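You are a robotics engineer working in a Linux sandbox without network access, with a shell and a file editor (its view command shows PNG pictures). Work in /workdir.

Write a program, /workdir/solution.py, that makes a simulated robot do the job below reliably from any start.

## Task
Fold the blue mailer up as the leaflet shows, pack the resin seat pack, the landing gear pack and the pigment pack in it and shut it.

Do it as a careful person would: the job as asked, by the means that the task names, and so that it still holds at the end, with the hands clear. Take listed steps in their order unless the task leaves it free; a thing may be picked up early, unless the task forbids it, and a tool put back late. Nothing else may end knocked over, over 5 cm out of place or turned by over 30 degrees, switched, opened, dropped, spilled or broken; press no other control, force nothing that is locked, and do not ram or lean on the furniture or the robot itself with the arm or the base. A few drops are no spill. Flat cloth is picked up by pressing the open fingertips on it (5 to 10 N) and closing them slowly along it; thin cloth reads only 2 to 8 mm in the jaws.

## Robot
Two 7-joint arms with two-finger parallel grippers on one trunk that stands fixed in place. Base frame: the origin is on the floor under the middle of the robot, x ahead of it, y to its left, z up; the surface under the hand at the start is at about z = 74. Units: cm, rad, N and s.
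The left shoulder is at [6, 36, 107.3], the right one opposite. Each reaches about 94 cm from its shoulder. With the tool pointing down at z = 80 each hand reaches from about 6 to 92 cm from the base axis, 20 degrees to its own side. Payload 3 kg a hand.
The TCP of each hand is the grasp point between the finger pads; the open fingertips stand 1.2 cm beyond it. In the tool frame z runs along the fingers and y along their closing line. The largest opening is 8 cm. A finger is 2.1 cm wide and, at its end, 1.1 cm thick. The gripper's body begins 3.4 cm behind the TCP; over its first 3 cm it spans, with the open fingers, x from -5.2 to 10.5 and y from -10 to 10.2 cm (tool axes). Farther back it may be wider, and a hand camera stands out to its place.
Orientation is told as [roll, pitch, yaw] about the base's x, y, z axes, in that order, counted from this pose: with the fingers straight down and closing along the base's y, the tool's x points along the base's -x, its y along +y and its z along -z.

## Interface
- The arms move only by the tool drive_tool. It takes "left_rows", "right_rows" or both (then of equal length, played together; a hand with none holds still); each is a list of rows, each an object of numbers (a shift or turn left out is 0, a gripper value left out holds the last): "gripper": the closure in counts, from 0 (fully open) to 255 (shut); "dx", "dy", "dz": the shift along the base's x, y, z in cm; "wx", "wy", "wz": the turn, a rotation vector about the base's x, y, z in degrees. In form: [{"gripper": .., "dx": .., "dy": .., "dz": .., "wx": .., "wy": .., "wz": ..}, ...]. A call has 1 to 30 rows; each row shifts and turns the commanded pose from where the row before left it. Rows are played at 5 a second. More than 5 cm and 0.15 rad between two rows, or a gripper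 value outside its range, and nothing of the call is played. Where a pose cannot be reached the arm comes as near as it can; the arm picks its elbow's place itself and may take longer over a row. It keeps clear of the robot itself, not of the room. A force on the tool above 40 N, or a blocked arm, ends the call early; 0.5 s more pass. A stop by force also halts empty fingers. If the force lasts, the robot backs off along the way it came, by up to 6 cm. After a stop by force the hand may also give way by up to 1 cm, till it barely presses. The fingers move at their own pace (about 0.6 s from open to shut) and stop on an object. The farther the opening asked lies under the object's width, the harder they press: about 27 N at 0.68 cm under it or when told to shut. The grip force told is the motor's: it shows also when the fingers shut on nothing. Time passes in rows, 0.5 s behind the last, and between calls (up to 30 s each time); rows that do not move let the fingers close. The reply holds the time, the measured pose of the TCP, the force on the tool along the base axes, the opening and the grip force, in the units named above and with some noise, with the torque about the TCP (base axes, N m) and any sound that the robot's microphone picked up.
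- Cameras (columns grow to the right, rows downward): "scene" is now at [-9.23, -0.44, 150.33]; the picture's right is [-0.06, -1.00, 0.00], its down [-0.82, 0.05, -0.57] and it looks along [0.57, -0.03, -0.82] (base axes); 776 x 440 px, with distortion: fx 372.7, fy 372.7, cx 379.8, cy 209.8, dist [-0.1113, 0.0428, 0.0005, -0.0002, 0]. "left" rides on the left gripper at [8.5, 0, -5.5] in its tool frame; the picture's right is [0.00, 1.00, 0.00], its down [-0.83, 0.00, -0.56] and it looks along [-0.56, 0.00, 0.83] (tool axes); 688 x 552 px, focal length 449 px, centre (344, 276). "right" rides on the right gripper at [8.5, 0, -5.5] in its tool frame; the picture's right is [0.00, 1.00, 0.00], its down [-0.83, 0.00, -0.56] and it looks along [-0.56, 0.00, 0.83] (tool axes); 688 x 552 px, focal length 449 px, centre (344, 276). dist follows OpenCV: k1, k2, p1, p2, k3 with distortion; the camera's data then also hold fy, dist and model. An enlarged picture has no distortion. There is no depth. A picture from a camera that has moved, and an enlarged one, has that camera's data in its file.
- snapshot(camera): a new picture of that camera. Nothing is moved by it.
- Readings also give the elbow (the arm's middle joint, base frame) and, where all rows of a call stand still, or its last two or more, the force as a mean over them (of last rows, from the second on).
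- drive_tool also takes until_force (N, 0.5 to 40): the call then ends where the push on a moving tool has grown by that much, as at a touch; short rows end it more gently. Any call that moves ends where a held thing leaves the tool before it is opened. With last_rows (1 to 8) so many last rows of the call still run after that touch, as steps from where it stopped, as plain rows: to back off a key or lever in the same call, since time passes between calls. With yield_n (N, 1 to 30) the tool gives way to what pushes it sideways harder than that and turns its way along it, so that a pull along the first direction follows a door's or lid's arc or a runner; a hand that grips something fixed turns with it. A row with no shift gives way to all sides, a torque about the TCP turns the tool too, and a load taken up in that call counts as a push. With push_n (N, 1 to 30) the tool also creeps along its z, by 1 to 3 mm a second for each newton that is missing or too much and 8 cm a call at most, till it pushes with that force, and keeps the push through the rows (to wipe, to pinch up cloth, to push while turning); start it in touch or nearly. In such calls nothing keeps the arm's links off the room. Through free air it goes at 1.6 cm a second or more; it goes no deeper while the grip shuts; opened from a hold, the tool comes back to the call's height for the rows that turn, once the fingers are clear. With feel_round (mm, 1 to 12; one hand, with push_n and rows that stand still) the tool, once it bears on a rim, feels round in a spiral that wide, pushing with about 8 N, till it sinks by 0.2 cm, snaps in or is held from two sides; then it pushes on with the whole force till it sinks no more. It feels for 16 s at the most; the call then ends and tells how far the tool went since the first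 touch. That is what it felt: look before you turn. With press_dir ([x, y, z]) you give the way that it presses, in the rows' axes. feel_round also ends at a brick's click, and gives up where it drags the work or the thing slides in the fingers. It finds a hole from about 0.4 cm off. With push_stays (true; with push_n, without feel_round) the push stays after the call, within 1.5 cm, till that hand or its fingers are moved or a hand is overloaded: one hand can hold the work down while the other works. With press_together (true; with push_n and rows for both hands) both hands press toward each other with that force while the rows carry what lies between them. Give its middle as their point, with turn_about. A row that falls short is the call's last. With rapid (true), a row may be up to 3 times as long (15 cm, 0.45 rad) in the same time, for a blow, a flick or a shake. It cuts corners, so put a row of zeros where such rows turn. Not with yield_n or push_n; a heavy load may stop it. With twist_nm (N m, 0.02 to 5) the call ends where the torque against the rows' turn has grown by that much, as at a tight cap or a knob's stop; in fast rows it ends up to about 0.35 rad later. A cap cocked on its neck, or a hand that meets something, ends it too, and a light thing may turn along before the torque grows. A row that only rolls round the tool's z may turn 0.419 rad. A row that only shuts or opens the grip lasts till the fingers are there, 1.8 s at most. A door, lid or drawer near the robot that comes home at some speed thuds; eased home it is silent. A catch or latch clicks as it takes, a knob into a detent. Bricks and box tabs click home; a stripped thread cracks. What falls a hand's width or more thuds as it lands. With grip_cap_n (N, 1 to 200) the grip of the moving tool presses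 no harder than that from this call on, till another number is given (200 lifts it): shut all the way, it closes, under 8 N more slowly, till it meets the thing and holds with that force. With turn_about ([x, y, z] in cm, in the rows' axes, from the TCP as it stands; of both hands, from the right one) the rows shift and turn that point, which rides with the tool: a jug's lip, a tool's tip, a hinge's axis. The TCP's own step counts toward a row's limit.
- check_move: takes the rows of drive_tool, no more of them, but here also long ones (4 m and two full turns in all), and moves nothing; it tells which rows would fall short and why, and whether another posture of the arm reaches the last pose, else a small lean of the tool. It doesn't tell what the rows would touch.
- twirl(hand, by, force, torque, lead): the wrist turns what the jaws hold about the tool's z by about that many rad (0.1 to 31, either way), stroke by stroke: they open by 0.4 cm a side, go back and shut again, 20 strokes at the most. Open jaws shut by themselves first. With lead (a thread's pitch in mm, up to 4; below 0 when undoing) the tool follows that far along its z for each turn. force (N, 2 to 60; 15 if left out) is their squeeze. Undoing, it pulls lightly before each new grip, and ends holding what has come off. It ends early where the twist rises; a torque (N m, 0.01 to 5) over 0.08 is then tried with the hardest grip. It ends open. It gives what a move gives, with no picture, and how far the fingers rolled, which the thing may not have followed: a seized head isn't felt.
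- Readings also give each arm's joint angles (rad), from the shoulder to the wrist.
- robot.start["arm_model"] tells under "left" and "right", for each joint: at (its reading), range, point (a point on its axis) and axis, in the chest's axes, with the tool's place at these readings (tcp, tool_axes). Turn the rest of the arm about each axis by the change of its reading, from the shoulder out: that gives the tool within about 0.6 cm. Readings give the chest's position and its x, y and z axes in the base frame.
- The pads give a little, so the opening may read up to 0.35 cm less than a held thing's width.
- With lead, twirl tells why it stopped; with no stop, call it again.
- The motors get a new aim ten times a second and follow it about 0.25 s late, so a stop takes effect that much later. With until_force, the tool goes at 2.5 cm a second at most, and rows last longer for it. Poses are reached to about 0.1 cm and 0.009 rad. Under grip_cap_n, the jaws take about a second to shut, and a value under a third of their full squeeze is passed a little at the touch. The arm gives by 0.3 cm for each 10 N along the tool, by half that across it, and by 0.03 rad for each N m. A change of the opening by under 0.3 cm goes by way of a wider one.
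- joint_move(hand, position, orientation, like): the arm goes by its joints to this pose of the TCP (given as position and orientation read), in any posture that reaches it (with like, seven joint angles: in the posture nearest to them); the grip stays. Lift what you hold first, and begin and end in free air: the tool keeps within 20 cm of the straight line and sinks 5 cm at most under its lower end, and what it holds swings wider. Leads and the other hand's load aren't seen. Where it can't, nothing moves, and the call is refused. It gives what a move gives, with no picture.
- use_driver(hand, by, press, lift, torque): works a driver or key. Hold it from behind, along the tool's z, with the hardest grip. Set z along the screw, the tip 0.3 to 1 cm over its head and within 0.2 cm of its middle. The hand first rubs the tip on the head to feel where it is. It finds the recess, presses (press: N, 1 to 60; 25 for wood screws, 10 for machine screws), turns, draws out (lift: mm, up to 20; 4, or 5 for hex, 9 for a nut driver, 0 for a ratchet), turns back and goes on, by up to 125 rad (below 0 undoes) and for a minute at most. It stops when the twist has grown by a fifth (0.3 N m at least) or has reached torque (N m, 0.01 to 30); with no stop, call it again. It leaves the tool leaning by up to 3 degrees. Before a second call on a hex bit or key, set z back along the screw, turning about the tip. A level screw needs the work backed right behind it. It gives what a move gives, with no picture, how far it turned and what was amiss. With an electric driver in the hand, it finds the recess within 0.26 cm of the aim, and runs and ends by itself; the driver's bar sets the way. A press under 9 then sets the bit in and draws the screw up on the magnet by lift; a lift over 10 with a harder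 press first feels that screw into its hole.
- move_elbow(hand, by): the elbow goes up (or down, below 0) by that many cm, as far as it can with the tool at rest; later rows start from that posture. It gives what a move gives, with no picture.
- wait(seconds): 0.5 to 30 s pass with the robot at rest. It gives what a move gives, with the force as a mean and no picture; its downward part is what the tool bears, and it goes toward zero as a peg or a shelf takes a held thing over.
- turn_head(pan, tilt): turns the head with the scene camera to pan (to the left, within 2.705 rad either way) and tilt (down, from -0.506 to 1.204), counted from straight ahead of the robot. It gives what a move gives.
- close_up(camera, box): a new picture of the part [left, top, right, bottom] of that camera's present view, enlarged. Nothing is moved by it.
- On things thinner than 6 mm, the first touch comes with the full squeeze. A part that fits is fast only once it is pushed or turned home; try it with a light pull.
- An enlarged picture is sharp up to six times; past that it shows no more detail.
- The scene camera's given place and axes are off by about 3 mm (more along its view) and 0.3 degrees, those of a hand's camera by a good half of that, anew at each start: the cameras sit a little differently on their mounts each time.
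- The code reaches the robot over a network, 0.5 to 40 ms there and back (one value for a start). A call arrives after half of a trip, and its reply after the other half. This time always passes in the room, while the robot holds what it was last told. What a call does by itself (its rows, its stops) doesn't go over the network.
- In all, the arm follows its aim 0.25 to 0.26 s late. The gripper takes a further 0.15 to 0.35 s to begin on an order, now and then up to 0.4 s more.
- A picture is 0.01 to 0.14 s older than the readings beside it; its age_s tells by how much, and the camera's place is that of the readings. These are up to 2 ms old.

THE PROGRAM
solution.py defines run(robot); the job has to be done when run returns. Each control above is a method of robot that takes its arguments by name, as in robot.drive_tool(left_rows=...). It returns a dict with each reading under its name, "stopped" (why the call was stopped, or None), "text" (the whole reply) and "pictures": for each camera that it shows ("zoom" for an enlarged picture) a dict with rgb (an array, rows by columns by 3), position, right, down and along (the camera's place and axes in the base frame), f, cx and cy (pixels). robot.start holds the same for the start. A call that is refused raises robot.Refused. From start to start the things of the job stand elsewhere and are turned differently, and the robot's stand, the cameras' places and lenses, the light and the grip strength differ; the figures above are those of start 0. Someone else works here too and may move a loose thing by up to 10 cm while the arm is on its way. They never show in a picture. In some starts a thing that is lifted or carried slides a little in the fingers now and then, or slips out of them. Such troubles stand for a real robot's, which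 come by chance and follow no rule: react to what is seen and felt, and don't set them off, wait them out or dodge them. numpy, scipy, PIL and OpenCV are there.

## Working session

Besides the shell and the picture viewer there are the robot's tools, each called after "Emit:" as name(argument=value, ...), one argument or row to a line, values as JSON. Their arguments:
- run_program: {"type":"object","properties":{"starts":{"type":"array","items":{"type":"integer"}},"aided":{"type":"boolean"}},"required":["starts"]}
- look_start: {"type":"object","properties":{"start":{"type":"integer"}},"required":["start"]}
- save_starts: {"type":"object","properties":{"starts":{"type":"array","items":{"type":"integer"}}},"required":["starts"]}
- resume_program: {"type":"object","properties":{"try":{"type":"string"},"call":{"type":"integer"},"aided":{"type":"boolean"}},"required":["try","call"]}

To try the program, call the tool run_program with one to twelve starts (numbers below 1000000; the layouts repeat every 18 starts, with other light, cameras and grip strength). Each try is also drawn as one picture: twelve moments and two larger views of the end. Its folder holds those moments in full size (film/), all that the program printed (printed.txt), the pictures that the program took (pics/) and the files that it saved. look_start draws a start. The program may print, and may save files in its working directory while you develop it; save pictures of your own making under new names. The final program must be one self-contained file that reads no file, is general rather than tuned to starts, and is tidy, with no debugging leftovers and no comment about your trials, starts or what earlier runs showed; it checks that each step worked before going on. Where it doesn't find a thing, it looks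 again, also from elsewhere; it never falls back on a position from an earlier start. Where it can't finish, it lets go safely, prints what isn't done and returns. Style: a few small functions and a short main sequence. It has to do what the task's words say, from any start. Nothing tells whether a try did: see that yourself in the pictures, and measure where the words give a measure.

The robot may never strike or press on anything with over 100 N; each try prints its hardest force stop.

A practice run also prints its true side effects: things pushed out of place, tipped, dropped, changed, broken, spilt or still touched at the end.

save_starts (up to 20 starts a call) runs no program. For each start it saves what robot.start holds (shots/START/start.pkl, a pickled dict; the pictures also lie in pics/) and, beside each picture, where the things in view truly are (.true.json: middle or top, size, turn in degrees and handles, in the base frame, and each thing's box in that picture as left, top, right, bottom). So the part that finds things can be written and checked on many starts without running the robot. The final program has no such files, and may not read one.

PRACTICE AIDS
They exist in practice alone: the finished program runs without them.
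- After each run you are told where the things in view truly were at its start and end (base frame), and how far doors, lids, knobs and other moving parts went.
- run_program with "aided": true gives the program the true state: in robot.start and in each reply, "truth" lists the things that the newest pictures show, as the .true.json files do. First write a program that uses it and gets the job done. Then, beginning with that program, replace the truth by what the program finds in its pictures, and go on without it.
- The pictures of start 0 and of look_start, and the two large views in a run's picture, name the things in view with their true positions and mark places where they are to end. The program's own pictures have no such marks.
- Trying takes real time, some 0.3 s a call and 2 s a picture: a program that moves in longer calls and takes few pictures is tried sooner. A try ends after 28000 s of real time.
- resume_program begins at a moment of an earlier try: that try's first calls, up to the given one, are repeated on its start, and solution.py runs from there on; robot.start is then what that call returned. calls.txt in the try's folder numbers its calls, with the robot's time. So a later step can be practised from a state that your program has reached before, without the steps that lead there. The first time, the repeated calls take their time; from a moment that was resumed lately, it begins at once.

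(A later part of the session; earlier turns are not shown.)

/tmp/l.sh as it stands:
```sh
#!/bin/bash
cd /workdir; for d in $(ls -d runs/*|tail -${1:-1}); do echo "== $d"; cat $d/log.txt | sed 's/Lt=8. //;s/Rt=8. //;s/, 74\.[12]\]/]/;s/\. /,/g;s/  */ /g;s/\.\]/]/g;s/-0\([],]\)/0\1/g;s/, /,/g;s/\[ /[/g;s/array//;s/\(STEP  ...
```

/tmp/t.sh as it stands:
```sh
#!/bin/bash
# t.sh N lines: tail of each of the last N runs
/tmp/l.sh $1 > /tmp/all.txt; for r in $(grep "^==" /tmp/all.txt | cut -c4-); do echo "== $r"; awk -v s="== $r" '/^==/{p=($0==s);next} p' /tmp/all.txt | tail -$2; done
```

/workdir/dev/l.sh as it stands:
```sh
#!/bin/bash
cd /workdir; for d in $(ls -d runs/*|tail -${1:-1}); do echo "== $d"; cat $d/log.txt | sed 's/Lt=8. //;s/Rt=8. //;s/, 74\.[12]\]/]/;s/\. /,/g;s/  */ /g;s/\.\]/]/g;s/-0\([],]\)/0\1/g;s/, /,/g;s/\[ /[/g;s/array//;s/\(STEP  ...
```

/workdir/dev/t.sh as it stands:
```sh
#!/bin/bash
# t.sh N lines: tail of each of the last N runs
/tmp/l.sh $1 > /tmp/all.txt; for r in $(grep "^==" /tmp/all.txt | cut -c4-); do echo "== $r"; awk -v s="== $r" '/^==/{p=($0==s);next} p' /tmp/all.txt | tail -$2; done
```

Emit:
run_program(
  starts=[7,3,0,14,1,12],
  aided=true,
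)

```text
start 7: the program ran to its end; ended at 814 s after 472 calls; force stops 0; side effects: none; picture: runs/093_start7/film.png
truly, at the start (base frame, cm): blue mailer middle [54.1, 9.5, 74.1], turned -32.0 degrees; resin seat pack middle [49.3, -18.5, 75.2], turned 43.0 degrees; blue mailer inside top [54.4, 9.8, 74.3], turned -32.0 degrees; landing gear pack middle [54.4, -23.5, 75.2], turned 46.0 degrees; pigment pack middle [59.6, -28.6, 75.2], turned 49.0 degrees; blue mailer left outer wall middle [43.3, 16.3, 74.1], turned to -0.0 degrees (shut 90.0, open 0.0); blue mailer left back ear middle [48.4, 22.4, 74.1], turned to 0.0 degrees (shut 90.0, open 0.0); blue mailer back wall middle [58.4, 16.3, 74.1], turned to -0.0 degrees (shut 90.0, open 0.0); blue mailer left wall top middle [40.6, 18.0, 74.1], turned to -0.0 degrees (shut 90.0, open 0.0); blue mailer left front ear middle [40.0, 9.0, 74.1], turned to -0.0 degrees (shut 90.0, open 0.0); blue mailer front wall middle [49.9, 2.7, 74.1], turned to 0.0 degrees (shut 90.0, open 0.0); blue mailer left inner wall middle [37.9, 19.7, 74.1], turned to -0.0 degrees (shut 90.0, open 0.0); blue mailer left lid wing middle [53.5, 28.8, 74.1], turned to 0.0 degrees (shut 90.0, open 0.0); blue mailer lid middle [62.6, 23.0, 74.1], turned to -0.0 degrees (shut 90.0, open 0.0); blue mailer right back ear middle [68.3, 10.0, 74.1], turned to 0.0 degrees (shut 90.0, open 0.0); blue mailer right outer wall middle [65.0, 2.7, 74.1], turned to -0.0 degrees (shut 90.0, open 0.0)
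truly, at the end (base frame, cm): blue mailer middle [47.6, 30.4, 74.1], turned -98.0 degrees; resin seat pack middle [48.7, 35.3, 75.1], turned -8.0 degrees; blue mailer inside top [48.0, 30.3, 74.3], turned -98.0 degrees; landing gear pack middle [47.4, 25.3, 75.1], turned -8.0 degrees; pigment pack middle [47.2, 30.4, 75.1], turned -8.0 degrees; blue mailer left wall top middle [49.0, 39.8, 80.0], turned to 82.1 degrees (shut 90.0, open 0.0); blue mailer left outer wall middle [49.0, 40.1, 77.1], turned to 89.6 degrees (shut 90.0, open 0.0); blue mailer left lid wing middle [48.9, 38.8, 77.6], turned to 93.9 degrees (shut 90.0, open 0.0); blue mailer left inner wall middle [48.9, 39.4, 77.2], turned to 97.1 degrees (shut 90.0, open 0.0); blue mailer left back ear middle [51.8, 39.4, 76.9], turned to 89.5 degrees (shut 90.0, open 0.0); spares tray middle [54.4, -23.5, 74.4], turned 46.0 degrees; blue mailer lid middle [47.7, 30.4, 79.7], turned to 91.5 degrees (shut 90.0, open 0.0); blue mailer front wall middle [42.5, 31.1, 77.0], turned to 89.1 degrees (shut 90.0, open 0.0); blue mailer tuck flap middle [42.8, 31.0, 76.9], turned to 88.1 degrees (shut 90.0, open 0.0); blue mailer back wall middle [52.7, 29.7, 77.1], turned to 91.2 degrees (shut 90.0, open 0.0); blue mailer right wall top middle [46.3, 20.9, 80.0], turned to 81.9 degrees (shut 90.0, open 0.0)
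truly, parts that move: blue mailer left outer wall turns from 90 (shut) to 0 (open) degrees: -0 at the start, -0.1 to 90.4 on the way, 89.6 at the end; blue mailer left back ear turns from 90 (shut) to 0 (open) degrees: 0 at the start, -29.5 to 172 on the way, 89.5 at the end; blue mailer back wall turns from 90 (shut) to 0 (open) degrees: -0 at the start, -1.6 to 148.6 on the way, 91.2 at the end; blue mailer left wall top turns from 90 (shut) to 0 (open) degrees: -0 at the start, -0 to 92.1 on the way, 82.1 at the end; blue mailer left front ear turns from 90 (shut) to 0 (open) degrees: -0 at the start, -12.7 to 172 on the way, 89.5 at the end; blue mailer front wall turns from 90 (shut) to 0 (open) degrees: 0 at the start, -5.6 to 140.9 on the way, 89.1 at the end; blue mailer left inner wall turns from 90 (shut) to 0 (open) degrees: -0 at the start, -0 to 111.5 on the way, 97.1 at the end; blue mailer left lid wing turns from 90 (shut) to 0 (open) degrees: 0 at the start, -3.5 to 172 on the way, 93.9 at the end
The mailer is folded, packed and shut.

start 3: the program ran to its end; ended at 586 s after 341 calls; force stops 0; side effects: none; picture: runs/093_start3/film.png
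truly, at the start (base frame, cm): blue mailer middle [40.3, 23.2, 74.1], turned -101.0 degrees; resin seat pack middle [43.9, -17.6, 75.2], turned 12.0 degrees; blue mailer inside top [40.7, 23.2, 74.3], turned -101.0 degrees; landing gear pack middle [45.8, -24.6, 75.2], turned 15.0 degrees; pigment pack middle [47.6, -31.6, 75.2], turned 18.0 degrees; blue mailer back wall middle [48.2, 21.7, 74.1], turned to -0.0 degrees (shut 90.0, open 0.0); blue mailer lid middle [55.9, 20.3, 74.1], turned to -0.0 degrees (shut 90.0, open 0.0); blue mailer left back ear middle [50.2, 33.3, 74.1], turned to 0.0 degrees (shut 90.0, open 0.0); blue mailer left outer wall middle [42.6, 35.8, 74.1], turned to -0.0 degrees (shut 90.0, open 0.0); blue mailer right back ear middle [45.9, 10.2, 74.1], turned to 0.0 degrees (shut 90.0, open 0.0); blue mailer front wall middle [32.4, 24.7, 74.1], turned to 0.0 degrees (shut 90.0, open 0.0); blue mailer left lid wing middle [58.0, 30.9, 74.1], turned to 0.0 degrees (shut 90.0, open 0.0); blue mailer right outer wall middle [37.9, 10.7, 74.1], turned to -0.0 degrees (shut 90.0, open 0.0); blue mailer left wall top middle [43.2, 39.0, 74.1], turned to -0.0 degrees (shut 90.0, open 0.0); spares tray middle [45.8, -24.6, 74.4], turned 15.0 degrees; blue mailer right lid wing middle [54.0, 9.7, 74.1], turned to 0.0 degrees (shut 90.0, open 0.0)
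truly, at the end (base frame, cm): blue mailer middle [49.0, 18.9, 74.1], turned -76.0 degrees; resin seat pack middle [48.4, 23.6, 75.1], turned 14.0 degrees; blue mailer inside top [49.4, 19.0, 74.3], turned -76.0 degrees; landing gear pack middle [50.7, 14.2, 75.1], turned 14.0 degrees; pigment pack middle [47.4, -24.8, 75.2], turned 17.0 degrees; spares tray middle [45.8, -24.6, 74.4], turned 15.0 degrees; blue mailer left lid wing middle [52.8, 31.0, 84.9], turned to -0.5 degrees (shut 90.0, open 0.0); blue mailer left wall top middle [46.7, 28.1, 80.0], turned to 83.5 degrees (shut 90.0, open 0.0); blue mailer tuck flap middle [56.3, 20.7, 92.3], turned to 1.3 degrees (shut 90.0, open 0.0); blue mailer left back ear middle [49.9, 28.9, 77.2], turned to 89.6 degrees (shut 90.0, open 0.0); blue mailer left outer wall middle [46.6, 28.5, 77.1], turned to 89.5 degrees (shut 90.0, open 0.0); blue mailer left inner wall middle [46.8, 27.8, 77.2], turned to 95.7 degrees (shut 90.0, open 0.0); mailer leaflet middle [73.9, -5.4, 87.3], turned -107.0 degrees; blue mailer lid middle [55.4, 20.5, 84.9], turned to -1.0 degrees (shut 90.0, open 0.0); blue mailer right outer wall middle [51.4, 9.3, 77.1], turned to 89.5 degrees (shut 90.0, open 0.0); blue mailer right wall top middle [51.3, 9.7, 80.0], turned to 85.6 degrees (shut 90.0, open 0.0)
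truly, parts that move: blue mailer back wall turns from 90 (shut) to 0 (open) degrees: -0 at the start, -1 to 148.9 on the way, 83.1 at the end; blue mailer lid turns from 90 (shut) to 0 (open) degrees: -0 at the start, -12.2 to 8.8 on the way, -1 at the end; blue mailer left back ear turns from 90 (shut) to 0 (open) degrees: 0 at the start, -31.1 to 171.3 on the way, 89.6 at the end; blue mailer left outer wall turns from 90 (shut) to 0 (open) degrees: -0 at the start, -0 to 90.4 on the way, 89.5 at the end; blue mailer right back ear turns from 90 (shut) to 0 (open) degrees: 0 at the start, -31.1 to 163.1 on the way, 89.4 at the end; blue mailer front wall turns from 90 (shut) to 0 (open) degrees: 0 at the start, -6.1 to 146.7 on the way, 89.4 at the end; blue mailer left lid wing turns from 90 (shut) to 0 (open) degrees: 0 at the start, -3.1 to 0 on the way, -0.5 at the end; blue mailer right outer wall turns from 90 (shut) to 0 (open) degrees: -0 at the start, -0.9 to 90.1 on the way, 89.5 at the end
Trouble: the right hand did not catch the pigment pack

start 0: the program ran to its end; ended at 803 s after 475 calls; force stops 0; side effects: none; picture: runs/093_start0/film.png
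truly, at the start (base frame, cm): blue mailer middle [44.9, 16.3, 74.1], turned -112.0 degrees; resin seat pack middle [46.3, -14.7, 75.2], turned -36.0 degrees; blue mailer inside top [45.2, 16.1, 74.3], turned -112.0 degrees; landing gear pack middle [42.4, -20.7, 75.2], turned -33.0 degrees; pigment pack middle [38.5, -26.7, 75.2], turned -30.0 degrees; blue mailer back wall middle [52.4, 13.3, 74.1], turned to -0.0 degrees (shut 90.0, open 0.0); blue mailer left outer wall middle [49.6, 28.1, 74.1], turned to -0.0 degrees (shut 90.0, open 0.0); spares tray middle [42.4, -20.7, 74.4], turned -33.0 degrees; blue mailer left back ear middle [56.6, 24.2, 74.1], turned to 0.0 degrees (shut 90.0, open 0.0); blue mailer front wall middle [37.4, 19.3, 74.1], turned to 0.0 degrees (shut 90.0, open 0.0); blue mailer left wall top middle [50.9, 31.1, 74.1], turned to -0.0 degrees (shut 90.0, open 0.0); blue mailer left front ear middle [41.9, 30.1, 74.1], turned to -0.0 degrees (shut 90.0, open 0.0); blue mailer lid middle [59.7, 10.3, 74.1], turned to -0.0 degrees (shut 90.0, open 0.0); blue mailer left inner wall middle [52.0, 34.0, 74.1], turned to -0.0 degrees (shut 90.0, open 0.0); blue mailer left lid wing middle [63.7, 20.3, 74.1], turned to 0.0 degrees (shut 90.0, open 0.0); blue mailer right outer wall middle [40.1, 4.5, 74.1], turned to -0.0 degrees (shut 90.0, open 0.0)
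truly, at the end (base frame, cm): blue mailer middle [47.8, 30.0, 74.1], turned -97.0 degrees; resin seat pack middle [48.7, 34.9, 75.1], turned -6.0 degrees; blue mailer inside top [48.2, 30.0, 74.3], turned -97.0 degrees; landing gear pack middle [47.5, 24.9, 75.1], turned -6.0 degrees; pigment pack middle [48.0, 29.8, 75.1], turned -7.0 degrees; blue mailer left wall top middle [48.9, 39.5, 80.0], turned to 81.7 degrees (shut 90.0, open 0.0); blue mailer left outer wall middle [48.9, 39.8, 77.1], turned to 89.6 degrees (shut 90.0, open 0.0); blue mailer left lid wing middle [48.9, 38.5, 77.6], turned to 93.9 degrees (shut 90.0, open 0.0); blue mailer left inner wall middle [48.8, 39.1, 77.2], turned to 97.5 degrees (shut 90.0, open 0.0); spares tray middle [42.4, -20.7, 74.4], turned -33.0 degrees; blue mailer lid middle [47.8, 30.0, 79.7], turned to 91.3 degrees (shut 90.0, open 0.0); blue mailer front wall middle [42.6, 30.6, 77.0], turned to 89.0 degrees (shut 90.0, open 0.0); blue mailer tuck flap middle [42.9, 30.6, 76.9], turned to 88.2 degrees (shut 90.0, open 0.0); blue mailer back wall middle [52.8, 29.4, 77.1], turned to 91.3 degrees (shut 90.0, open 0.0); blue mailer right wall top middle [46.7, 20.6, 80.0], turned to 79.9 degrees (shut 90.0, open 0.0); blue mailer right lid wing middle [46.9, 21.5, 77.6], turned to 93.8 degrees (shut 90.0, open 0.0)
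truly, parts that move: blue mailer back wall turns from 90 (shut) to 0 (open) degrees: -0 at the start, -1.6 to 147.1 on the way, 91.3 at the end; blue mailer left outer wall turns from 90 (shut) to 0 (open) degrees: -0 at the start, -0 to 90.4 on the way, 89.6 at the end; blue mailer left back ear turns from 90 (shut) to 0 (open) degrees: 0 at the start, -26.3 to 171.7 on the way, 89.6 at the end; blue mailer front wall turns from 90 (shut) to 0 (open) degrees: 0 at the start, -6.1 to 144.5 on the way, 89 at the end; blue mailer left wall top turns from 90 (shut) to 0 (open) degrees: -0 at the start, -0 to 93 on the way, 81.7 at the end; blue mailer left front ear turns from 90 (shut) to 0 (open) degrees: -0 at the start, -22.6 to 172 on the way, 89.4 at the end; blue mailer lid turns from 90 (shut) to 0 (open) degrees: -0 at the start, -12.4 to 91.4 on the way, 91.3 at the end; blue mailer left inner wall turns from 90 (shut) to 0 (open) degrees: -0 at the start, -0 to 110.4 on the way, 97.5 at the end
The mailer is folded, packed and shut.

start 14: the program ran to its end; ended at 809 s after 474 calls; force stops 0; side effects: none; picture: runs/093_start14/film.png
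truly, at the start (base frame, cm): blue mailer middle [55.0, 15.7, 74.1], turned -54.0 degrees; resin seat pack middle [53.3, -33.9, 75.2], turned 155.0 degrees; blue mailer inside top [55.3, 15.9, 74.3], turned -54.0 degrees; landing gear pack middle [56.0, -27.3, 75.2], turned 158.0 degrees; pigment pack middle [58.7, -20.6, 75.2], turned 161.0 degrees; spares tray middle [56.0, -27.3, 74.4], turned 158.0 degrees; blue mailer back wall middle [61.5, 20.4, 74.1], turned to -0.0 degrees (shut 90.0, open 0.0); blue mailer front wall middle [48.4, 11.0, 74.1], turned to 0.0 degrees (shut 90.0, open 0.0); blue mailer right outer wall middle [62.4, 5.4, 74.1], turned to -0.0 degrees (shut 90.0, open 0.0); blue mailer right back ear middle [68.2, 10.8, 74.1], turned to 0.0 degrees (shut 90.0, open 0.0); blue mailer right front ear middle [55.4, 1.6, 74.1], turned to -0.0 degrees (shut 90.0, open 0.0); blue mailer right wall top middle [64.3, 2.7, 74.1], turned to -0.0 degrees (shut 90.0, open 0.0); blue mailer lid middle [67.9, 25.0, 74.1], turned to -0.0 degrees (shut 90.0, open 0.0); blue mailer left outer wall middle [47.5, 26.1, 74.1], turned to -0.0 degrees (shut 90.0, open 0.0); blue mailer left back ear middle [54.5, 29.9, 74.1], turned to 0.0 degrees (shut 90.0, open 0.0); blue mailer right inner wall middle [66.1, 0.2, 74.1], turned to -0.0 degrees (shut 90.0, open 0.0)
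truly, at the end (base frame, cm): blue mailer middle [47.5, 30.2, 74.1], turned -97.0 degrees; resin seat pack middle [48.6, 35.0, 75.1], turned 173.0 degrees; blue mailer inside top [47.9, 30.1, 74.3], turned -97.0 degrees; landing gear pack middle [47.4, 25.2, 75.1], turned 173.0 degrees; pigment pack middle [48.0, 30.1, 75.1], turned 172.0 degrees; blue mailer left wall top middle [48.7, 39.6, 80.0], turned to 81.5 degrees (shut 90.0, open 0.0); blue mailer left outer wall middle [48.8, 39.9, 77.1], turned to 89.6 degrees (shut 90.0, open 0.0); blue mailer left lid wing middle [48.7, 38.6, 77.6], turned to 96.0 degrees (shut 90.0, open 0.0); blue mailer left inner wall middle [48.7, 39.2, 77.2], turned to 97.7 degrees (shut 90.0, open 0.0); spares tray middle [56.0, -27.3, 74.4], turned 158.0 degrees; blue mailer lid middle [47.6, 30.2, 79.7], turned to 91.4 degrees (shut 90.0, open 0.0); blue mailer front wall middle [42.4, 30.8, 77.0], turned to 89.0 degrees (shut 90.0, open 0.0); blue mailer tuck flap middle [42.7, 30.8, 76.9], turned to 88.2 degrees (shut 90.0, open 0.0); blue mailer back wall middle [52.6, 29.5, 77.1], turned to 91.3 degrees (shut 90.0, open 0.0); blue mailer right wall top middle [46.4, 20.7, 80.0], turned to 84.5 degrees (shut 90.0, open 0.0); blue mailer right lid wing middle [46.6, 21.7, 77.6], turned to 94.1 degrees (shut 90.0, open 0.0)
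truly, parts that move: blue mailer back wall turns from 90 (shut) to 0 (open) degrees: -0 at the start, -0.2 to 148.5 on the way, 91.3 at the end; blue mailer front wall turns from 90 (shut) to 0 (open) degrees: 0 at the start, -8 to 140.2 on the way, 89 at the end; blue mailer right outer wall turns from 90 (shut) to 0 (open) degrees: -0 at the start, -0.9 to 90.4 on the way, 89.5 at the end; blue mailer right back ear turns from 90 (shut) to 0 (open) degrees: 0 at the start, -29.3 to 163.4 on the way, 89.5 at the end; blue mailer right front ear turns from 90 (shut) to 0 (open) degrees: -0 at the start, -11.2 to 172 on the way, 89.5 at the end; blue mailer right wall top turns from 90 (shut) to 0 (open) degrees: -0 at the start, -0.5 to 87 on the way, 84.5 at the end; blue mailer lid turns from 90 (shut) to 0 (open) degrees: -0 at the start, -12.2 to 91.4 on the way, 91.4 at the end; blue mailer left outer wall turns from 90 (shut) to 0 (open) degrees: -0 at the start, -0.1 to 90.4 on the way, 89.6 at the end
The mailer is folded, packed and shut.

start 1: the program ran to its end; ended at 818 s after 475 calls; force stops 0; side effects: none; picture: runs/093_start1/film.png
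truly, at the start (base frame, cm): blue mailer middle [59.6, 5.2, 74.1], turned -106.0 degrees; resin seat pack middle [65.7, -21.7, 75.2], turned -1.0 degrees; blue mailer inside top [60.0, 5.0, 74.3], turned -106.0 degrees; landing gear pack middle [66.0, -28.9, 75.2], turned 2.0 degrees; pigment pack middle [66.2, -36.1, 75.2], turned 5.0 degrees; spares tray middle [66.0, -28.9, 74.4], turned 2.0 degrees; blue mailer front wall middle [51.9, 7.4, 74.1], turned to 0.0 degrees (shut 90.0, open 0.0); blue mailer right front ear middle [48.8, -3.9, 74.1], turned to -0.0 degrees (shut 90.0, open 0.0); blue mailer right inner wall middle [54.3, -13.2, 74.1], turned to -0.0 degrees (shut 90.0, open 0.0); blue mailer right outer wall middle [56.1, -7.1, 74.1], turned to -0.0 degrees (shut 90.0, open 0.0); blue mailer left front ear middle [55.3, 18.6, 74.1], turned to -0.0 degrees (shut 90.0, open 0.0); blue mailer right wall top middle [55.2, -10.2, 74.1], turned to -0.0 degrees (shut 90.0, open 0.0); blue mailer right back ear middle [64.0, -8.3, 74.1], turned to 0.0 degrees (shut 90.0, open 0.0); blue mailer left outer wall middle [63.2, 17.4, 74.1], turned to -0.0 degrees (shut 90.0, open 0.0); blue mailer back wall middle [67.4, 2.9, 74.1], turned to -0.0 degrees (shut 90.0, open 0.0); blue mailer right lid wing middle [72.0, -9.7, 74.1], turned to 0.0 degrees (shut 90.0, open 0.0)
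truly, at the end (base frame, cm): blue mailer middle [52.5, 30.1, 74.1], turned -97.0 degrees; resin seat pack middle [53.5, 35.2, 75.1], turned -7.0 degrees; blue mailer inside top [52.9, 30.0, 74.3], turned -97.0 degrees; landing gear pack middle [52.2, 25.1, 75.1], turned -7.0 degrees; pigment pack middle [52.5, 30.0, 75.1], turned -7.0 degrees; blue mailer left wall top middle [53.7, 39.5, 80.0], turned to 84.0 degrees (shut 90.0, open 0.0); blue mailer left outer wall middle [53.7, 39.9, 77.1], turned to 89.5 degrees (shut 90.0, open 0.0); blue mailer left inner wall middle [53.6, 39.2, 77.2], turned to 95.2 degrees (shut 90.0, open 0.0); blue mailer left lid wing middle [53.6, 38.3, 77.7], turned to 101.2 degrees (shut 90.0, open 0.0); blue mailer lid middle [52.5, 30.1, 79.7], turned to 91.4 degrees (shut 90.0, open 0.0); blue mailer front wall middle [47.2, 30.8, 77.0], turned to 87.7 degrees (shut 90.0, open 0.0); blue mailer tuck flap middle [47.6, 30.7, 76.9], turned to 88.2 degrees (shut 90.0, open 0.0); blue mailer back wall middle [57.5, 29.5, 77.1], turned to 91.3 degrees (shut 90.0, open 0.0); spares tray middle [66.0, -28.9, 74.4], turned 2.0 degrees; blue mailer right wall top middle [51.3, 20.6, 80.0], turned to 84.5 degrees (shut 90.0, open 0.0); blue mailer right lid wing middle [51.5, 21.6, 77.6], turned to 93.4 degrees (shut 90.0, open 0.0)
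truly, parts that move: blue mailer front wall turns from 90 (shut) to 0 (open) degrees: 0 at the start, -9.1 to 144.2 on the way, 87.7 at the end; blue mailer right front ear turns from 90 (shut) to 0 (open) degrees: -0 at the start, -21.9 to 172 on the way, 89.4 at the end; blue mailer right inner wall turns from 90 (shut) to 0 (open) degrees: -0 at the start, -0 to 108.9 on the way, 94.7 at the end; blue mailer right outer wall turns from 90 (shut) to 0 (open) degrees: -0 at the start, -0.3 to 90.5 on the way, 89.5 at the end; blue mailer left front ear turns from 90 (shut) to 0 (open) degrees: -0 at the start, -21.9 to 172 on the way, 89.5 at the end; blue mailer right wall top turns from 90 (shut) to 0 (open) degrees: -0 at the start, -0.4 to 87.5 on the way, 84.5 at the end; blue mailer right back ear turns from 90 (shut) to 0 (open) degrees: 0 at the start, -24.2 to 163.1 on the way, 89.5 at the end; blue mailer left outer wall turns from 90 (shut) to 0 (open) degrees: -0 at the start, -0 to 90.4 on the way, 89.5 at the end
The mailer is folded, packed and shut.

start 12: the program ran to its end; ended at 185 s after 101 calls; force stops 0; side effects: none; picture: runs/093_start12/film.png
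truly, at the start (base frame, cm): blue mailer middle [48.0, 9.7, 74.1], turned -61.0 degrees; resin seat pack middle [45.6, -30.0, 75.2], turned 118.0 degrees; blue mailer inside top [48.4, 9.9, 74.3], turned -61.0 degrees; landing gear pack middle [51.8, -26.2, 75.2], turned 121.0 degrees; pigment pack middle [58.0, -22.5, 75.2], turned 124.0 degrees; blue mailer back wall middle [55.0, 13.7, 74.1], turned to -0.0 degrees (shut 90.0, open 0.0); blue mailer lid middle [61.9, 17.5, 74.1], turned to -0.0 degrees (shut 90.0, open 0.0); blue mailer right back ear middle [60.6, 3.3, 74.1], turned to 0.0 degrees (shut 90.0, open 0.0); blue mailer right outer wall middle [54.2, -1.4, 74.1], turned to -0.0 degrees (shut 90.0, open 0.0); blue mailer right lid wing middle [67.2, 8.1, 74.1], turned to 0.0 degrees (shut 90.0, open 0.0); blue mailer left back ear middle [49.2, 23.8, 74.1], turned to 0.0 degrees (shut 90.0, open 0.0); blue mailer front wall middle [41.0, 5.8, 74.1], turned to 0.0 degrees (shut 90.0, open 0.0); blue mailer right wall top middle [55.8, -4.2, 74.1], turned to -0.0 degrees (shut 90.0, open 0.0); blue mailer left outer wall middle [41.8, 20.9, 74.1], turned to -0.0 degrees (shut 90.0, open 0.0); blue mailer left lid wing middle [56.7, 27.0, 74.1], turned to 0.0 degrees (shut 90.0, open 0.0); blue mailer right front ear middle [46.8, -4.4, 74.1], turned to -0.0 degrees (shut 90.0, open 0.0)
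truly, at the end (base frame, cm): blue mailer middle [41.4, 21.2, 74.1], turned -89.0 degrees; resin seat pack middle [45.6, -30.0, 75.2], turned 118.0 degrees; blue mailer inside top [41.8, 21.2, 74.3], turned -89.0 degrees; landing gear pack middle [51.8, -26.2, 75.2], turned 121.0 degrees; pigment pack middle [58.0, -22.5, 75.2], turned 124.0 degrees; blue mailer right front ear middle [33.8, 9.3, 74.9], turned to 0.8 degrees (shut 90.0, open 0.0); blue mailer front wall middle [33.5, 21.1, 74.9], turned to 14.8 degrees (shut 90.0, open 0.0); blue mailer right outer wall middle [41.6, 8.4, 74.2], turned to 0.3 degrees (shut 90.0, open 0.0); blue mailer right wall top middle [41.7, 5.2, 74.2], turned to 0.0 degrees (shut 90.0, open 0.0); blue mailer right back ear middle [48.8, 9.6, 76.0], turned to 0.0 degrees (shut 90.0, open 0.0); blue mailer back wall middle [48.7, 21.3, 76.2], turned to 43.5 degrees (shut 90.0, open 0.0); blue mailer right inner wall middle [41.7, 2.0, 74.2], turned to -0.0 degrees (shut 90.0, open 0.0); blue mailer left front ear middle [33.4, 32.8, 74.9], turned to 0.1 degrees (shut 90.0, open 0.0); blue mailer right lid wing middle [54.6, 10.6, 81.6], turned to 0.0 degrees (shut 90.0, open 0.0); blue mailer lid middle [54.4, 21.4, 81.6], turned to 0.3 degrees (shut 90.0, open 0.0); blue mailer left outer wall middle [41.2, 33.9, 74.2], turned to 0.0 degrees (shut 90.0, open 0.0)
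truly, parts that move: blue mailer back wall turns from 90 (shut) to 0 (open) degrees: -0 at the start, -0.3 to 88.5 on the way, 43.5 at the end; blue mailer lid turns from 90 (shut) to 0 (open) degrees: -0 at the start, -0 to 8.9 on the way, 0.3 at the end; blue mailer right back ear turns from 90 (shut) to 0 (open) degrees: 0 at the start, 0 to 0 on the way, 0 at the end; blue mailer right outer wall turns from 90 (shut) to 0 (open) degrees: -0 at the start, -0 to 0.3 on the way, 0.3 at the end; blue mailer right lid wing turns from 90 (shut) to 0 (open) degrees: 0 at the start, 0 to 0.1 on the way, 0 at the end; blue mailer left back ear turns from 90 (shut) to 0 (open) degrees: 0 at the start, 0 to 1.4 on the way, 1.2 at the end; blue mailer front wall turns from 90 (shut) to 0 (open) degrees: 0 at the start, -8.3 to 14.8 on the way, 14.8 at the end; blue mailer right wall top turns from 90 (shut) to 0 (open) degrees: -0 at the start, -0 to -0 on the way, 0 at the end
Trouble: the right hand did not catch the front wall
```

```bash
cd /workdir; /tmp/t.sh 6 5; grep -h -A3 "STEP fold the front" /tmp/all.txt | grep held; grep -E "^==|stopped in" /tmp/all.txt | cut -c1-100
```

```text
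== runs/093_start0
459 lid 78 | B=91 F=90 Li=98 Lw=94 Ri=99 Rw=94 flap=102 lid=74 | [48.1,29.9] -97.0 0 FL [0,-1,3] w 4.39 5.03 e60
461 lid 87 | B=91 F=90 Li=98 Lw=94 Ri=99 Rw=94 flap=95 lid=84 | [47.8,30.0] -97.0 0 FL [1,1,2] w 4.40 5.03 e60
468 lid pressed | B=91 F=89 Li=98 Lw=94 Ri=99 Rw=94 flap=88 lid=91 | [47.8,30.0] -97.0 0 FL [-2,0,11] w 4.32 5.03 e60
471 lifted | B=91 F=89 Li=98 Lw=94 Ri=99 Rw=94 flap=88 lid=91 | [47.8,30.0] -97.0 0 w 4.37 5.03 e60
473 shut? [1.33 0.57 -2.82]
== runs/093_start1
459 lid 78 | B=91 F=88 Li=95 Lw=101 Rw=93 flap=100 lid=76 | [52.8,30.1] -97.0 0 FL [0,1,3] w 4.41 5.05 e60
461 lid 87 | B=91 F=88 Li=95 Lw=101 Rw=93 flap=93 lid=86 | [52.4,30.1] -97.0 0 FL [-1,1,4] w 4.39 5.05 e59
468 lid pressed | B=91 F=88 Li=95 Lw=101 Rw=93 flap=88 lid=91 | [52.4,30.1] -97.0 0 FL [-2,2,12] w 4.33 5.05 e59
471 lifted | B=91 F=88 Li=95 Lw=101 Rw=93 flap=88 lid=91 | [52.5,30.1] -97.0 0 w 4.39 5.05 e60
473 shut? [1.46 0.38 -2.8 ]
== runs/093_start12
92 front back | B=44 F=15 | [41.3,20.8] -89.0 0 FL [-1,-2,26] w 0.00 8.00 e51
93 STEP fold the back wall 
98 find 0 [41.55 21.29 0.84] 0.66 ('err',([0.15,0.09,-0.16]))
100 TROUBLE the right hand did not catch the front wall
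101 trouble | B=44 F=15 | [41.4,21.2] -89.0 0 w 0.00 0.00 e55
== runs/093_start14
458 stopped in row 5 (left hand): the held thing left the tool; the commanded pose is now the [-0.8 -0.3 -0.1] [0.4 -0.2 -1,]
461 lid 87 | B=91 F=89 Li=98 Lw=96 Rw=94 flap=94 lid=85 | [47.5,30.1] -97.0 0 FL [-1,1,2] w 4.35 5.01 e60
467 lid pressed | B=91 F=89 Li=98 Lw=96 Rw=94 flap=88 lid=91 | [47.5,30.2] -97.0 0 FL [-3,1,10] w 4.34 5.01 e60
470 lifted | B=91 F=89 Li=98 Lw=96 Rw=94 flap=88 lid=91 | [47.5,30.2] -97.0 0 w 4.38 5.01 e60
472 shut? [1.31 0.14 -2.64]
== runs/093_start3
329 STEP pack the pigment pack 
332 find 0 [49.14 18.95 14.09] 0.71 ('err',([0.14,0.05,0.09]))
335 pack [48.06 -31.5 17.72] [48.07 -31.37 14.37] ('err',([0.46,0.1 ,-0.28]))
338 TROUBLE the right hand did not catch the pigment pack
341 trouble | Li=96 | [49.0,18.9] -76.0 0 w 3.97 0.00 e56
== runs/093_start7
455 stopped in row 5 (left hand): the held thing left the tool; the commanded pose is now the [0.1 -0.8 0.8] [0.2 1.3 0.4]
458 lid 87 | B=91 F=89 Li=97 Lw=94 Ri=97 Rw=94 flap=93 lid=86 | [47.6,30.4] -98.0 0 w 4.47 4.97 e60
465 lid pressed | B=91 F=89 Li=97 Lw=94 Ri=97 Rw=94 flap=88 lid=91 | [47.6,30.4] -98.0 0 FL [-3,2,11] w 4.43 4.97 e60
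468 lifted | B=91 F=89 Li=97 Lw=94 Ri=97 Rw=94 flap=88 lid=92 | [47.6,30.4] -98.0 0 w 4.50 4.97 e60
470 shut? [1.12 0.34 -2.69]
82 held | B=45 | [36.3,20.3] -91.0 0 FL [-4,-1,31] w 0.00 8.00 e49
82 held | B=46 | [50.6,20.6] -91.0 0 FL [-9,3,30] w 0.02 7.99 e52
82 held | B=46 | [40.7,21.0] -92.0 0 FL [-9,2,30] w 0.00 8.00 e51
80 held | B=46 | [45.7,21.5] -91.0 0 FL [-4,2,26] w 0.00 8.00 e52
80 held | B=46 | [36.3,21.2] -91.0 0 FL [-3,2,26] w 0.01 7.97 e50
81 held | B=46 | [36.4,21.1] -91.0 0 FL [-5,0,27] w 0.00 7.99 e50
== runs/093_start0
456 stopped in row 5 (left hand): the held thing left the tool; the commanded pose is now the [-0.5 
== runs/093_start1
259 stopped in row 5 (right hand): the held thing left the tool; the commanded pose is now the [-0.1
260 stopped in row 1 (right hand): the held thing left the tool; the commanded pose is now the [-0.1
454 stopped in row 5 (left hand): the held thing left the tool; the commanded pose is now the [-0.3 
== runs/093_start12
== runs/093_start14
185 stopped in row 5 (left hand): the held thing left the tool; the commanded pose is now the [0.5 -
187 stopped in row 2 (left hand): the held thing left the tool; the commanded pose is now the [0.3 0
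458 stopped in row 5 (left hand): the held thing left the tool; the commanded pose is now the [-0.8 
== runs/093_start3
== runs/093_start7
257 stopped in row 5 (right hand): the held thing left the tool; the commanded pose is now the [-0.4
455 stopped in row 5 (left hand): the held thing left the tool; the commanded pose is now the [0.1 -
```

```bash
cd /workdir; mkdir -p old/v093; cp dev/{core,see,fold,lid,main,dbg}.py old/v093/; awk '/^== runs\/093_start12/{p=1;next} /^==/{p=0} p' /tmp/all.txt | tail -12 | head -8; grep -h "front over" /tmp/all.txt; ls runs/093_start3/pics | grep zoom | tr '\n' ' '; cat runs/093_start3/pics/$(ls runs/093_start3/pics | grep zoom | grep json | head -1) | head -c 600
```

```text
73 find 0 [40.8 21.07 -2.07] 0.96 ('err',([0.1 ,0.07,-0.07]))
82 held | B=46 | [40.7,21.0] -92.0 0 FL [-9,2,30] w 0.00 8.00 e51
85 [-0.1 -0.7 0.3]
86 [0.5 -0.4 0.2]
87 [0.7 0.8 0.4]
88 [0.1 0.1 -0.8]
90 front over | B=44 F=15 | [41.3,20.8] -89.0 0 FL [-1,0,26] w 0.00 8.00 e51
92 front back | B=44 F=15 | [41.3,20.8] -89.0 0 FL [-1,-2,26] w 0.00 8.00 e51
87 front over | B=44 F=144 Lfe=-23 Rfe=-23 | [36.7,20.2] -89.0 0 FL [1,-1,28] FR [-2,1,11] w 0.00 7.95 e49
88 front over | B=44 F=144 Lfe=-22 Rfe=-22 | [51.3,20.3] -88.0 0 FL [2,-2,27] FR [-2,0,12] w 0.02 7.95 Rsing e52
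90 front over | B=44 F=15 | [41.3,20.8] -89.0 0 FL [-1,0,26] w 0.00 8.00 e51
86 front over | B=44 F=140 | [46.5,21.2] -86.0 0 FL [4,-3,22] FR [-2,-1,12] w 0.00 7.96 e52
86 front over | B=44 F=147 Lfe=-28 Rfe=-28 | [36.8,21.0] -88.0 0 FL [2,-3,24] FR [-2,1,12] w 0.01 7.94 e50
86 front over | B=44 F=141 | [37.0,20.9] -88.0 0 FL [2,-4,24] FR [-2,3,11] w 0.00 7.98 e50
007_zoom.json 007_zoom.png 016_zoom.json 016_zoom.png 017_zoom.json 017_zoom.png 034_zoom.json 034_zoom.png 051_zoom.json 051_zoom.png 083_zoom.json 083_zoom.png 084_zoom.json 084_zoom.png 112_zoom.json 112_zoom.png 122_zoom.json 122_zoom.png 172_zoom.json 172_zoom.png 230_zoom.json 230_zoom.png 240_zoom.json 240_zoom.png 307_zoom.json 307_zoom.png 316_zoom.json 316_zoom.png 317_zoom.json 317_zoom.png 337_zoom.json 337_zoom.png 338_zoom.json 338_zoom.png 358_zoom.json 358_zoom.png 359_zoom.json 359_zoom.png {"position": [-8.72, 0.62, 151.02], "right": [0.0796, -0.9968, 0.0001], "down": [-0.763, -0.061, -0.6435], "along": [0.6415, 0.0512, -0.7654], "f": 662.2, "cx": 389.1, "cy": 222.8, "age_s": 0.098}
```

```bash
cd /workdir; ls; wc dev/*.py; cat dev/b.sh; cat dev/core.py
```

```text
__pycache__
dev
old
pics
runs
sheet.py
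shots
solution.py
start0
    8    19   557 dev/c1.py
   11    37   429 dev/c2.py
    8    43   525 dev/c3.py
    7    19   626 dev/c4.py
    7    18   262 dev/c5.py
    6    30   461 dev/c6.py
   68   230  3762 dev/chk.py
  229  1142  9965 dev/core.py
   66   469  3745 dev/dbg.py
   98   416  6857 dev/dry.py
   24    51  1039 dev/e1.py
   35    99  1989 dev/e2.py
   33    79  1524 dev/e3.py
   28    83  1643 dev/e4.py
   35    89  1931 dev/e5.py
   41   122  2240 dev/e6.py
   20    47  1188 dev/e7.py
  182  1062  8599 dev/fold.py
  107   358  6071 dev/geo.py
   38   101  1972 dev/kin.py
   59   243  3045 dev/lib.py
   63   422  3432 dev/lid.py
   19   153  1177 dev/m1.py
   14    95   981 dev/m2.py
   21   192  1394 dev/m3.py
   18   175  1160 dev/m4.py
   22   237  1738 dev/m5.py
   12   148  1182 dev/m6.py
   12    69   781 dev/m7.py
   20   210  1408 dev/m8.py
   48   242  2143 dev/m9.py
  203   896  8081 dev/main.py
    6    13   149 dev/q.py
    8    41   439 dev/s.py
  240  1385 12195 dev/see.py
    5    22   578 dev/states.py
    6    19   261 dev/t.py
   12    32   646 dev/top.py
   24    71  1509 dev/view.py
 1863  9179 97684 total
#!/bin/bash
# build with overrides: b.sh "python lines"
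cd /workdir; cat dev/core.py dev/see.py dev/fold.py dev/lid.py dev/main.py dev/dbg.py > solution.py; echo "$1" >> solution.py; python3 -m py_compile solution.py
import re
from collections import namedtuple
from contextlib import suppress

import cv2
import numpy as np
from scipy.ndimage import distance_transform_edt, map_coordinates
from scipy.optimize import least_squares, minimize
from scipy.spatial.transform import Rotation

TABLE = 74.0
CLEAR_OF_TRUNK = 36.3       # the least x of the mailer at which a hand fits before it
SIDE = {"left": 1, "right": -1}
OTHER = {"left": "right", "right": "left"}
DOWN = np.diag([-1.0, 1.0, -1.0])
PARK = {"left": (50, 54, TABLE + 30, 0, 0, 0), "right": (46, -30, TABLE + 32, 0, 0, 0)}
POSTURE = {"left": (-2.1, 0.7, 1.9, 2.3, -0.7, 1.2, 0.2),       # elbow out, which keeps the two wrists apart
           "right": (0.1, -0.4, 0.1, 2.5, 0.0, 1.0, 0.1)}

Pack = namedtuple("Pack", "name hue spread strength length width place")
PACKS = (Pack("resin seat pack", 48, 15, 0.25, 6.6, 4.0, 4.7),
         Pack("landing gear pack", 355, 20, 0.17, 7.2, 3.6, -4.9),
         Pack("pigment pack", 145, 32, 0.14, 6.0, 4.2, -0.2))
PACK_HEIGHT, TRAY = 1.6, 0.4


class Failed(Exception):
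    """A step did not work."""


# ---------------------------------------------------------------- poses
# A pose is [x, y, z, lean toward x, lean toward y, yaw], in cm and degrees.

def vec(*values):
    return np.array(values, float)


def turn_z(degrees):
    return Rotation.from_euler("z", degrees, degrees=True).as_matrix()


def axes(pose):
    lean = Rotation.from_rotvec([-pose[4], pose[3], 0], degrees=True).as_matrix()
    return lean @ turn_z(pose[5]) @ DOWN


def pose_of(point, lean=(0, 0), yaw=0, tip=(0, 0, 1.2)):
    """The pose that puts the tool's point `tip` at `point`."""
    pose = vec(*point, *lean, yaw)
    pose[:3] -= axes(pose) @ tip
    return pose


def pose_from(position, turn):
    up = turn.apply([0, 0, 1])
    lean = up[:2] / np.sinc(np.arccos(min(up[2], 1)) / np.pi)
    spin = Rotation.from_rotvec([lean[1], -lean[0], 0]) * turn
    return vec(*position, *np.degrees(lean), spin.as_rotvec(degrees=True)[2])


def closure(opening):
    return float(np.clip(255 * (1 - opening / 8), 0, 255))


class Frame:
    """A level frame on the table; with side -1 it is mirrored left to right."""

    def __init__(self, x, y, yaw, side=1):
        self.place, self.origin, self.yaw, self.side = vec(x, y, yaw), vec(x, y, TABLE), yaw, side
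        self.axes = turn_z(yaw) @ np.diag([1, side, 1])

    def mirrored(self, hand):
        return Frame(*self.place, SIDE[hand])

    def near(self, other, shift, turn):
        return np.all(np.abs(self.place - other.place) < (*shift, turn))

    def points(self, local):
        return self.origin + np.asarray(local) @ self.axes.T

    def local(self, point):
        return (point - self.origin) @ self.axes

    def pose(self, point, lean=(0, 0), yaw=0, tip=(0, 0, 1.2)):
        return pose_of(self.points(point), self.axes[:2, :2] @ lean,
                       self.yaw + self.side * yaw, vec(*tip) * [1, self.side, 1])

    def turned(self, pose, degrees, pivot):
        """The pose turned by a rotation vector about a point, both in this frame."""
        turn = self.axes @ Rotation.from_rotvec(degrees, degrees=True).as_matrix() @ self.axes.T
        pivot = self.points(pivot)
        return pose_from(pivot + turn @ (pose[:3] - pivot), Rotation.from_matrix(turn @ axes(pose) @ DOWN))

    def pitched(self, pose, degrees, x, z):
        """The pose turned about the frame's cross line through (x, z), its top toward +x."""
        return self.turned(pose, (0, degrees, 0), (x, 0, z))


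def raised(pose, height):
    return pose + [0, 0, height, 0, 0, 0]


def backed(pose, distance):
    return pose - [*axes(pose)[:, 2] * distance, 0, 0, 0]


# ---------------------------------------------------------------- arms

class Arms:
    """Drives the hands through absolute poses and keeps the latest readings."""

    def __init__(self, robot):
        self.robot, self.reading, self.clicks = robot, robot.start, 0
        self.aim = {hand: self.pose(hand) for hand in SIDE}

    def call(self, name, **arguments):
        reply = getattr(self.robot, name)(**arguments)
        if "left_position" in reply:
            self.reading = reply
        self.clicks += "click" in str(reply.get("heard"))
        return reply

    def pose(self, hand):
        return pose_from(self.reading[hand + "_position"],
                         Rotation.from_euler("xyz", self.reading[hand + "_orientation"]))

    def force(self, hand):
        return vec(*self.reading[hand + "_force"])

    def width(self, hand):
        return self.reading[hand + "_width"]

    def move(self, paths, step=4.0, opening=None, still=0, touch=False, **options):
        """Play a list of poses (or one pose) for each hand; tells whether the move was stopped."""
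        paths = {hand: np.vstack([self.aim[hand], path]) for hand, path in paths.items()}
        legs = np.abs([np.diff(path, axis=0) for path in paths.values()])
        turns = np.linalg.norm(legs[..., 3:5], axis=2) + legs[..., 5]
        sizes = np.maximum(np.linalg.norm(legs[..., :3], axis=2) / step, turns / min(8.4, 5 * step)).max(axis=0)
        times = np.concatenate([[0]] + [leg + np.arange(1, count + 1) / count for leg, count
                                        in enumerate(np.maximum(1, np.ceil(sizes - 1e-6)))])
        if sizes[-1] * step > 1.5 < step:
            times = np.insert(times, -1, times[-1] - vec(0.4, 0.1) * (times[-1] - times[-2]))
        times = np.append(times, [times[-1]] * still)
        dense = {hand: np.column_stack([np.interp(times, np.arange(len(path)), column) for column in path.T])
                 for hand, path in paths.items()}
        widths = [None] * len(times)
        if opening is not None:
            widths = np.interp(times, np.linspace(0, times[-1], np.size(opening)), np.ravel(opening))
        for first in range(0, len(times) - 1, 30):
            parts = {hand: poses[first:first + 31] for hand, poses in dense.items()}
            rows = {hand + "_rows": self.rows(poses, widths[first:]) for hand, poses in parts.items()}
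            stopped = self.call("drive_tool", **rows, **options)["stopped"]
            self.aim.update({hand: poses[-1] for hand, poses in parts.items()})
            if stopped:
                log(stopped[:90], self.force('left'), self.force('right'))
                resting = {hand: self.aim[hand] for hand in SIDE if hand not in paths}
                self.aim = {hand: self.pose(hand) for hand in SIDE}
                slipped = re.search(r"row (\d+).*left the tool", stopped)
                if not (touch or slipped):
                    raise Failed("a move was stopped: " + stopped)
                if resting:
                    self.move(resting, step=0.3)
                if not slipped:
                    return True
                done = first + int(slipped[1])
                return self.move({hand: poses[done:] for hand, poses in dense.items()}, step,
                                 None if opening is None else widths[done - 1:], touch=touch, **options)
        for hand in paths:
            miss = self.pose(hand) - self.aim[hand]
            if np.linalg.norm(miss[:3]) > 1.6 or np.linalg.norm(miss[3:]) > 7:
                self.aim[hand] = self.pose(hand)
                log(miss, self.reading['text']); raise Failed("the %s hand fell short of its pose" % hand)
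        return False

    @staticmethod
    def rows(poses, openings):
        rows = []
        for before, after, opening in zip(poses, poses[1:], openings[1:]):
            turn = Rotation.from_matrix(axes(after) @ axes(before).T).as_rotvec(degrees=True)
            rows.append(dict(zip(("dx", "dy", "dz", "wx", "wy", "wz"), map(float, [*(after - before)[:3], *turn]))))
            if opening is not None:
                rows[-1]["gripper"] = closure(opening)
        return rows

    def go(self, hand, *poses, **options):
        return self.move({hand: np.array(poses)}, **options)

    def grip(self, hand, opening, **options):
        self.go(hand, self.aim[hand], opening=opening, **options)

    def rise(self, hand, height):
        if self.aim[hand][2] < TABLE + height:
            self.go(hand, raised(self.aim[hand], TABLE + height - self.aim[hand][2]))

    def fly(self, hand, *poses, height=14, opening=None):
        """Go to the first pose by way of free air above it, then on through the others."""
        over = (raised(pose, max(0, TABLE + height - pose[2])) for pose in (self.aim[hand], poses[0]))
        self.go(hand, *over, *poses, opening=opening)

    def park(self, hand):
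        """Take the hand out of the way and unwind its arm."""
        if np.allclose(self.aim[hand], PARK[hand], atol=1):
            return
        self.fly(hand, vec(*PARK[hand]) + (0, 12 * (hand == "right"), 0, 0, 0, 0), height=24 if hand == "left" else 16)
        self.call("joint_move", hand=hand, position=list(PARK[hand][:3]), orientation=[0, 0, 0], like=list(POSTURE[hand]))
        self.aim[hand] = self.pose(hand)

    def clear(self):
        for hand in SIDE:
            self.park(hand)

    def pinch(self, hand, thing, least, most, **options):
        self.grip(hand, 0, still=2, touch=True, **options)
        if not least < self.width(hand) < most:
            raise Failed("the %s hand did not catch %s" % (hand, thing))

    def bear(self, hand, newtons):
        """From near a touch, press down with about this force and keep it."""
        self.go(hand, self.aim[hand], still=2)
        for _ in range(14):
            force = self.force(hand)[2]
            if abs(newtons - force) < 0.12 * newtons + 0.7:
                return
            drop, step = (np.clip(0.033 * (newtons - force), -0.5, 0.5), 0.25) if force > 1.5 else (0.25, 0.09)
            self.go(hand, raised(self.aim[hand], -drop), step=step, still=2, touch=True)
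        raise Failed("the %s hand found nothing to bear on" % hand)

    def wait(self, seconds):
        self.call("wait", seconds=seconds)
```

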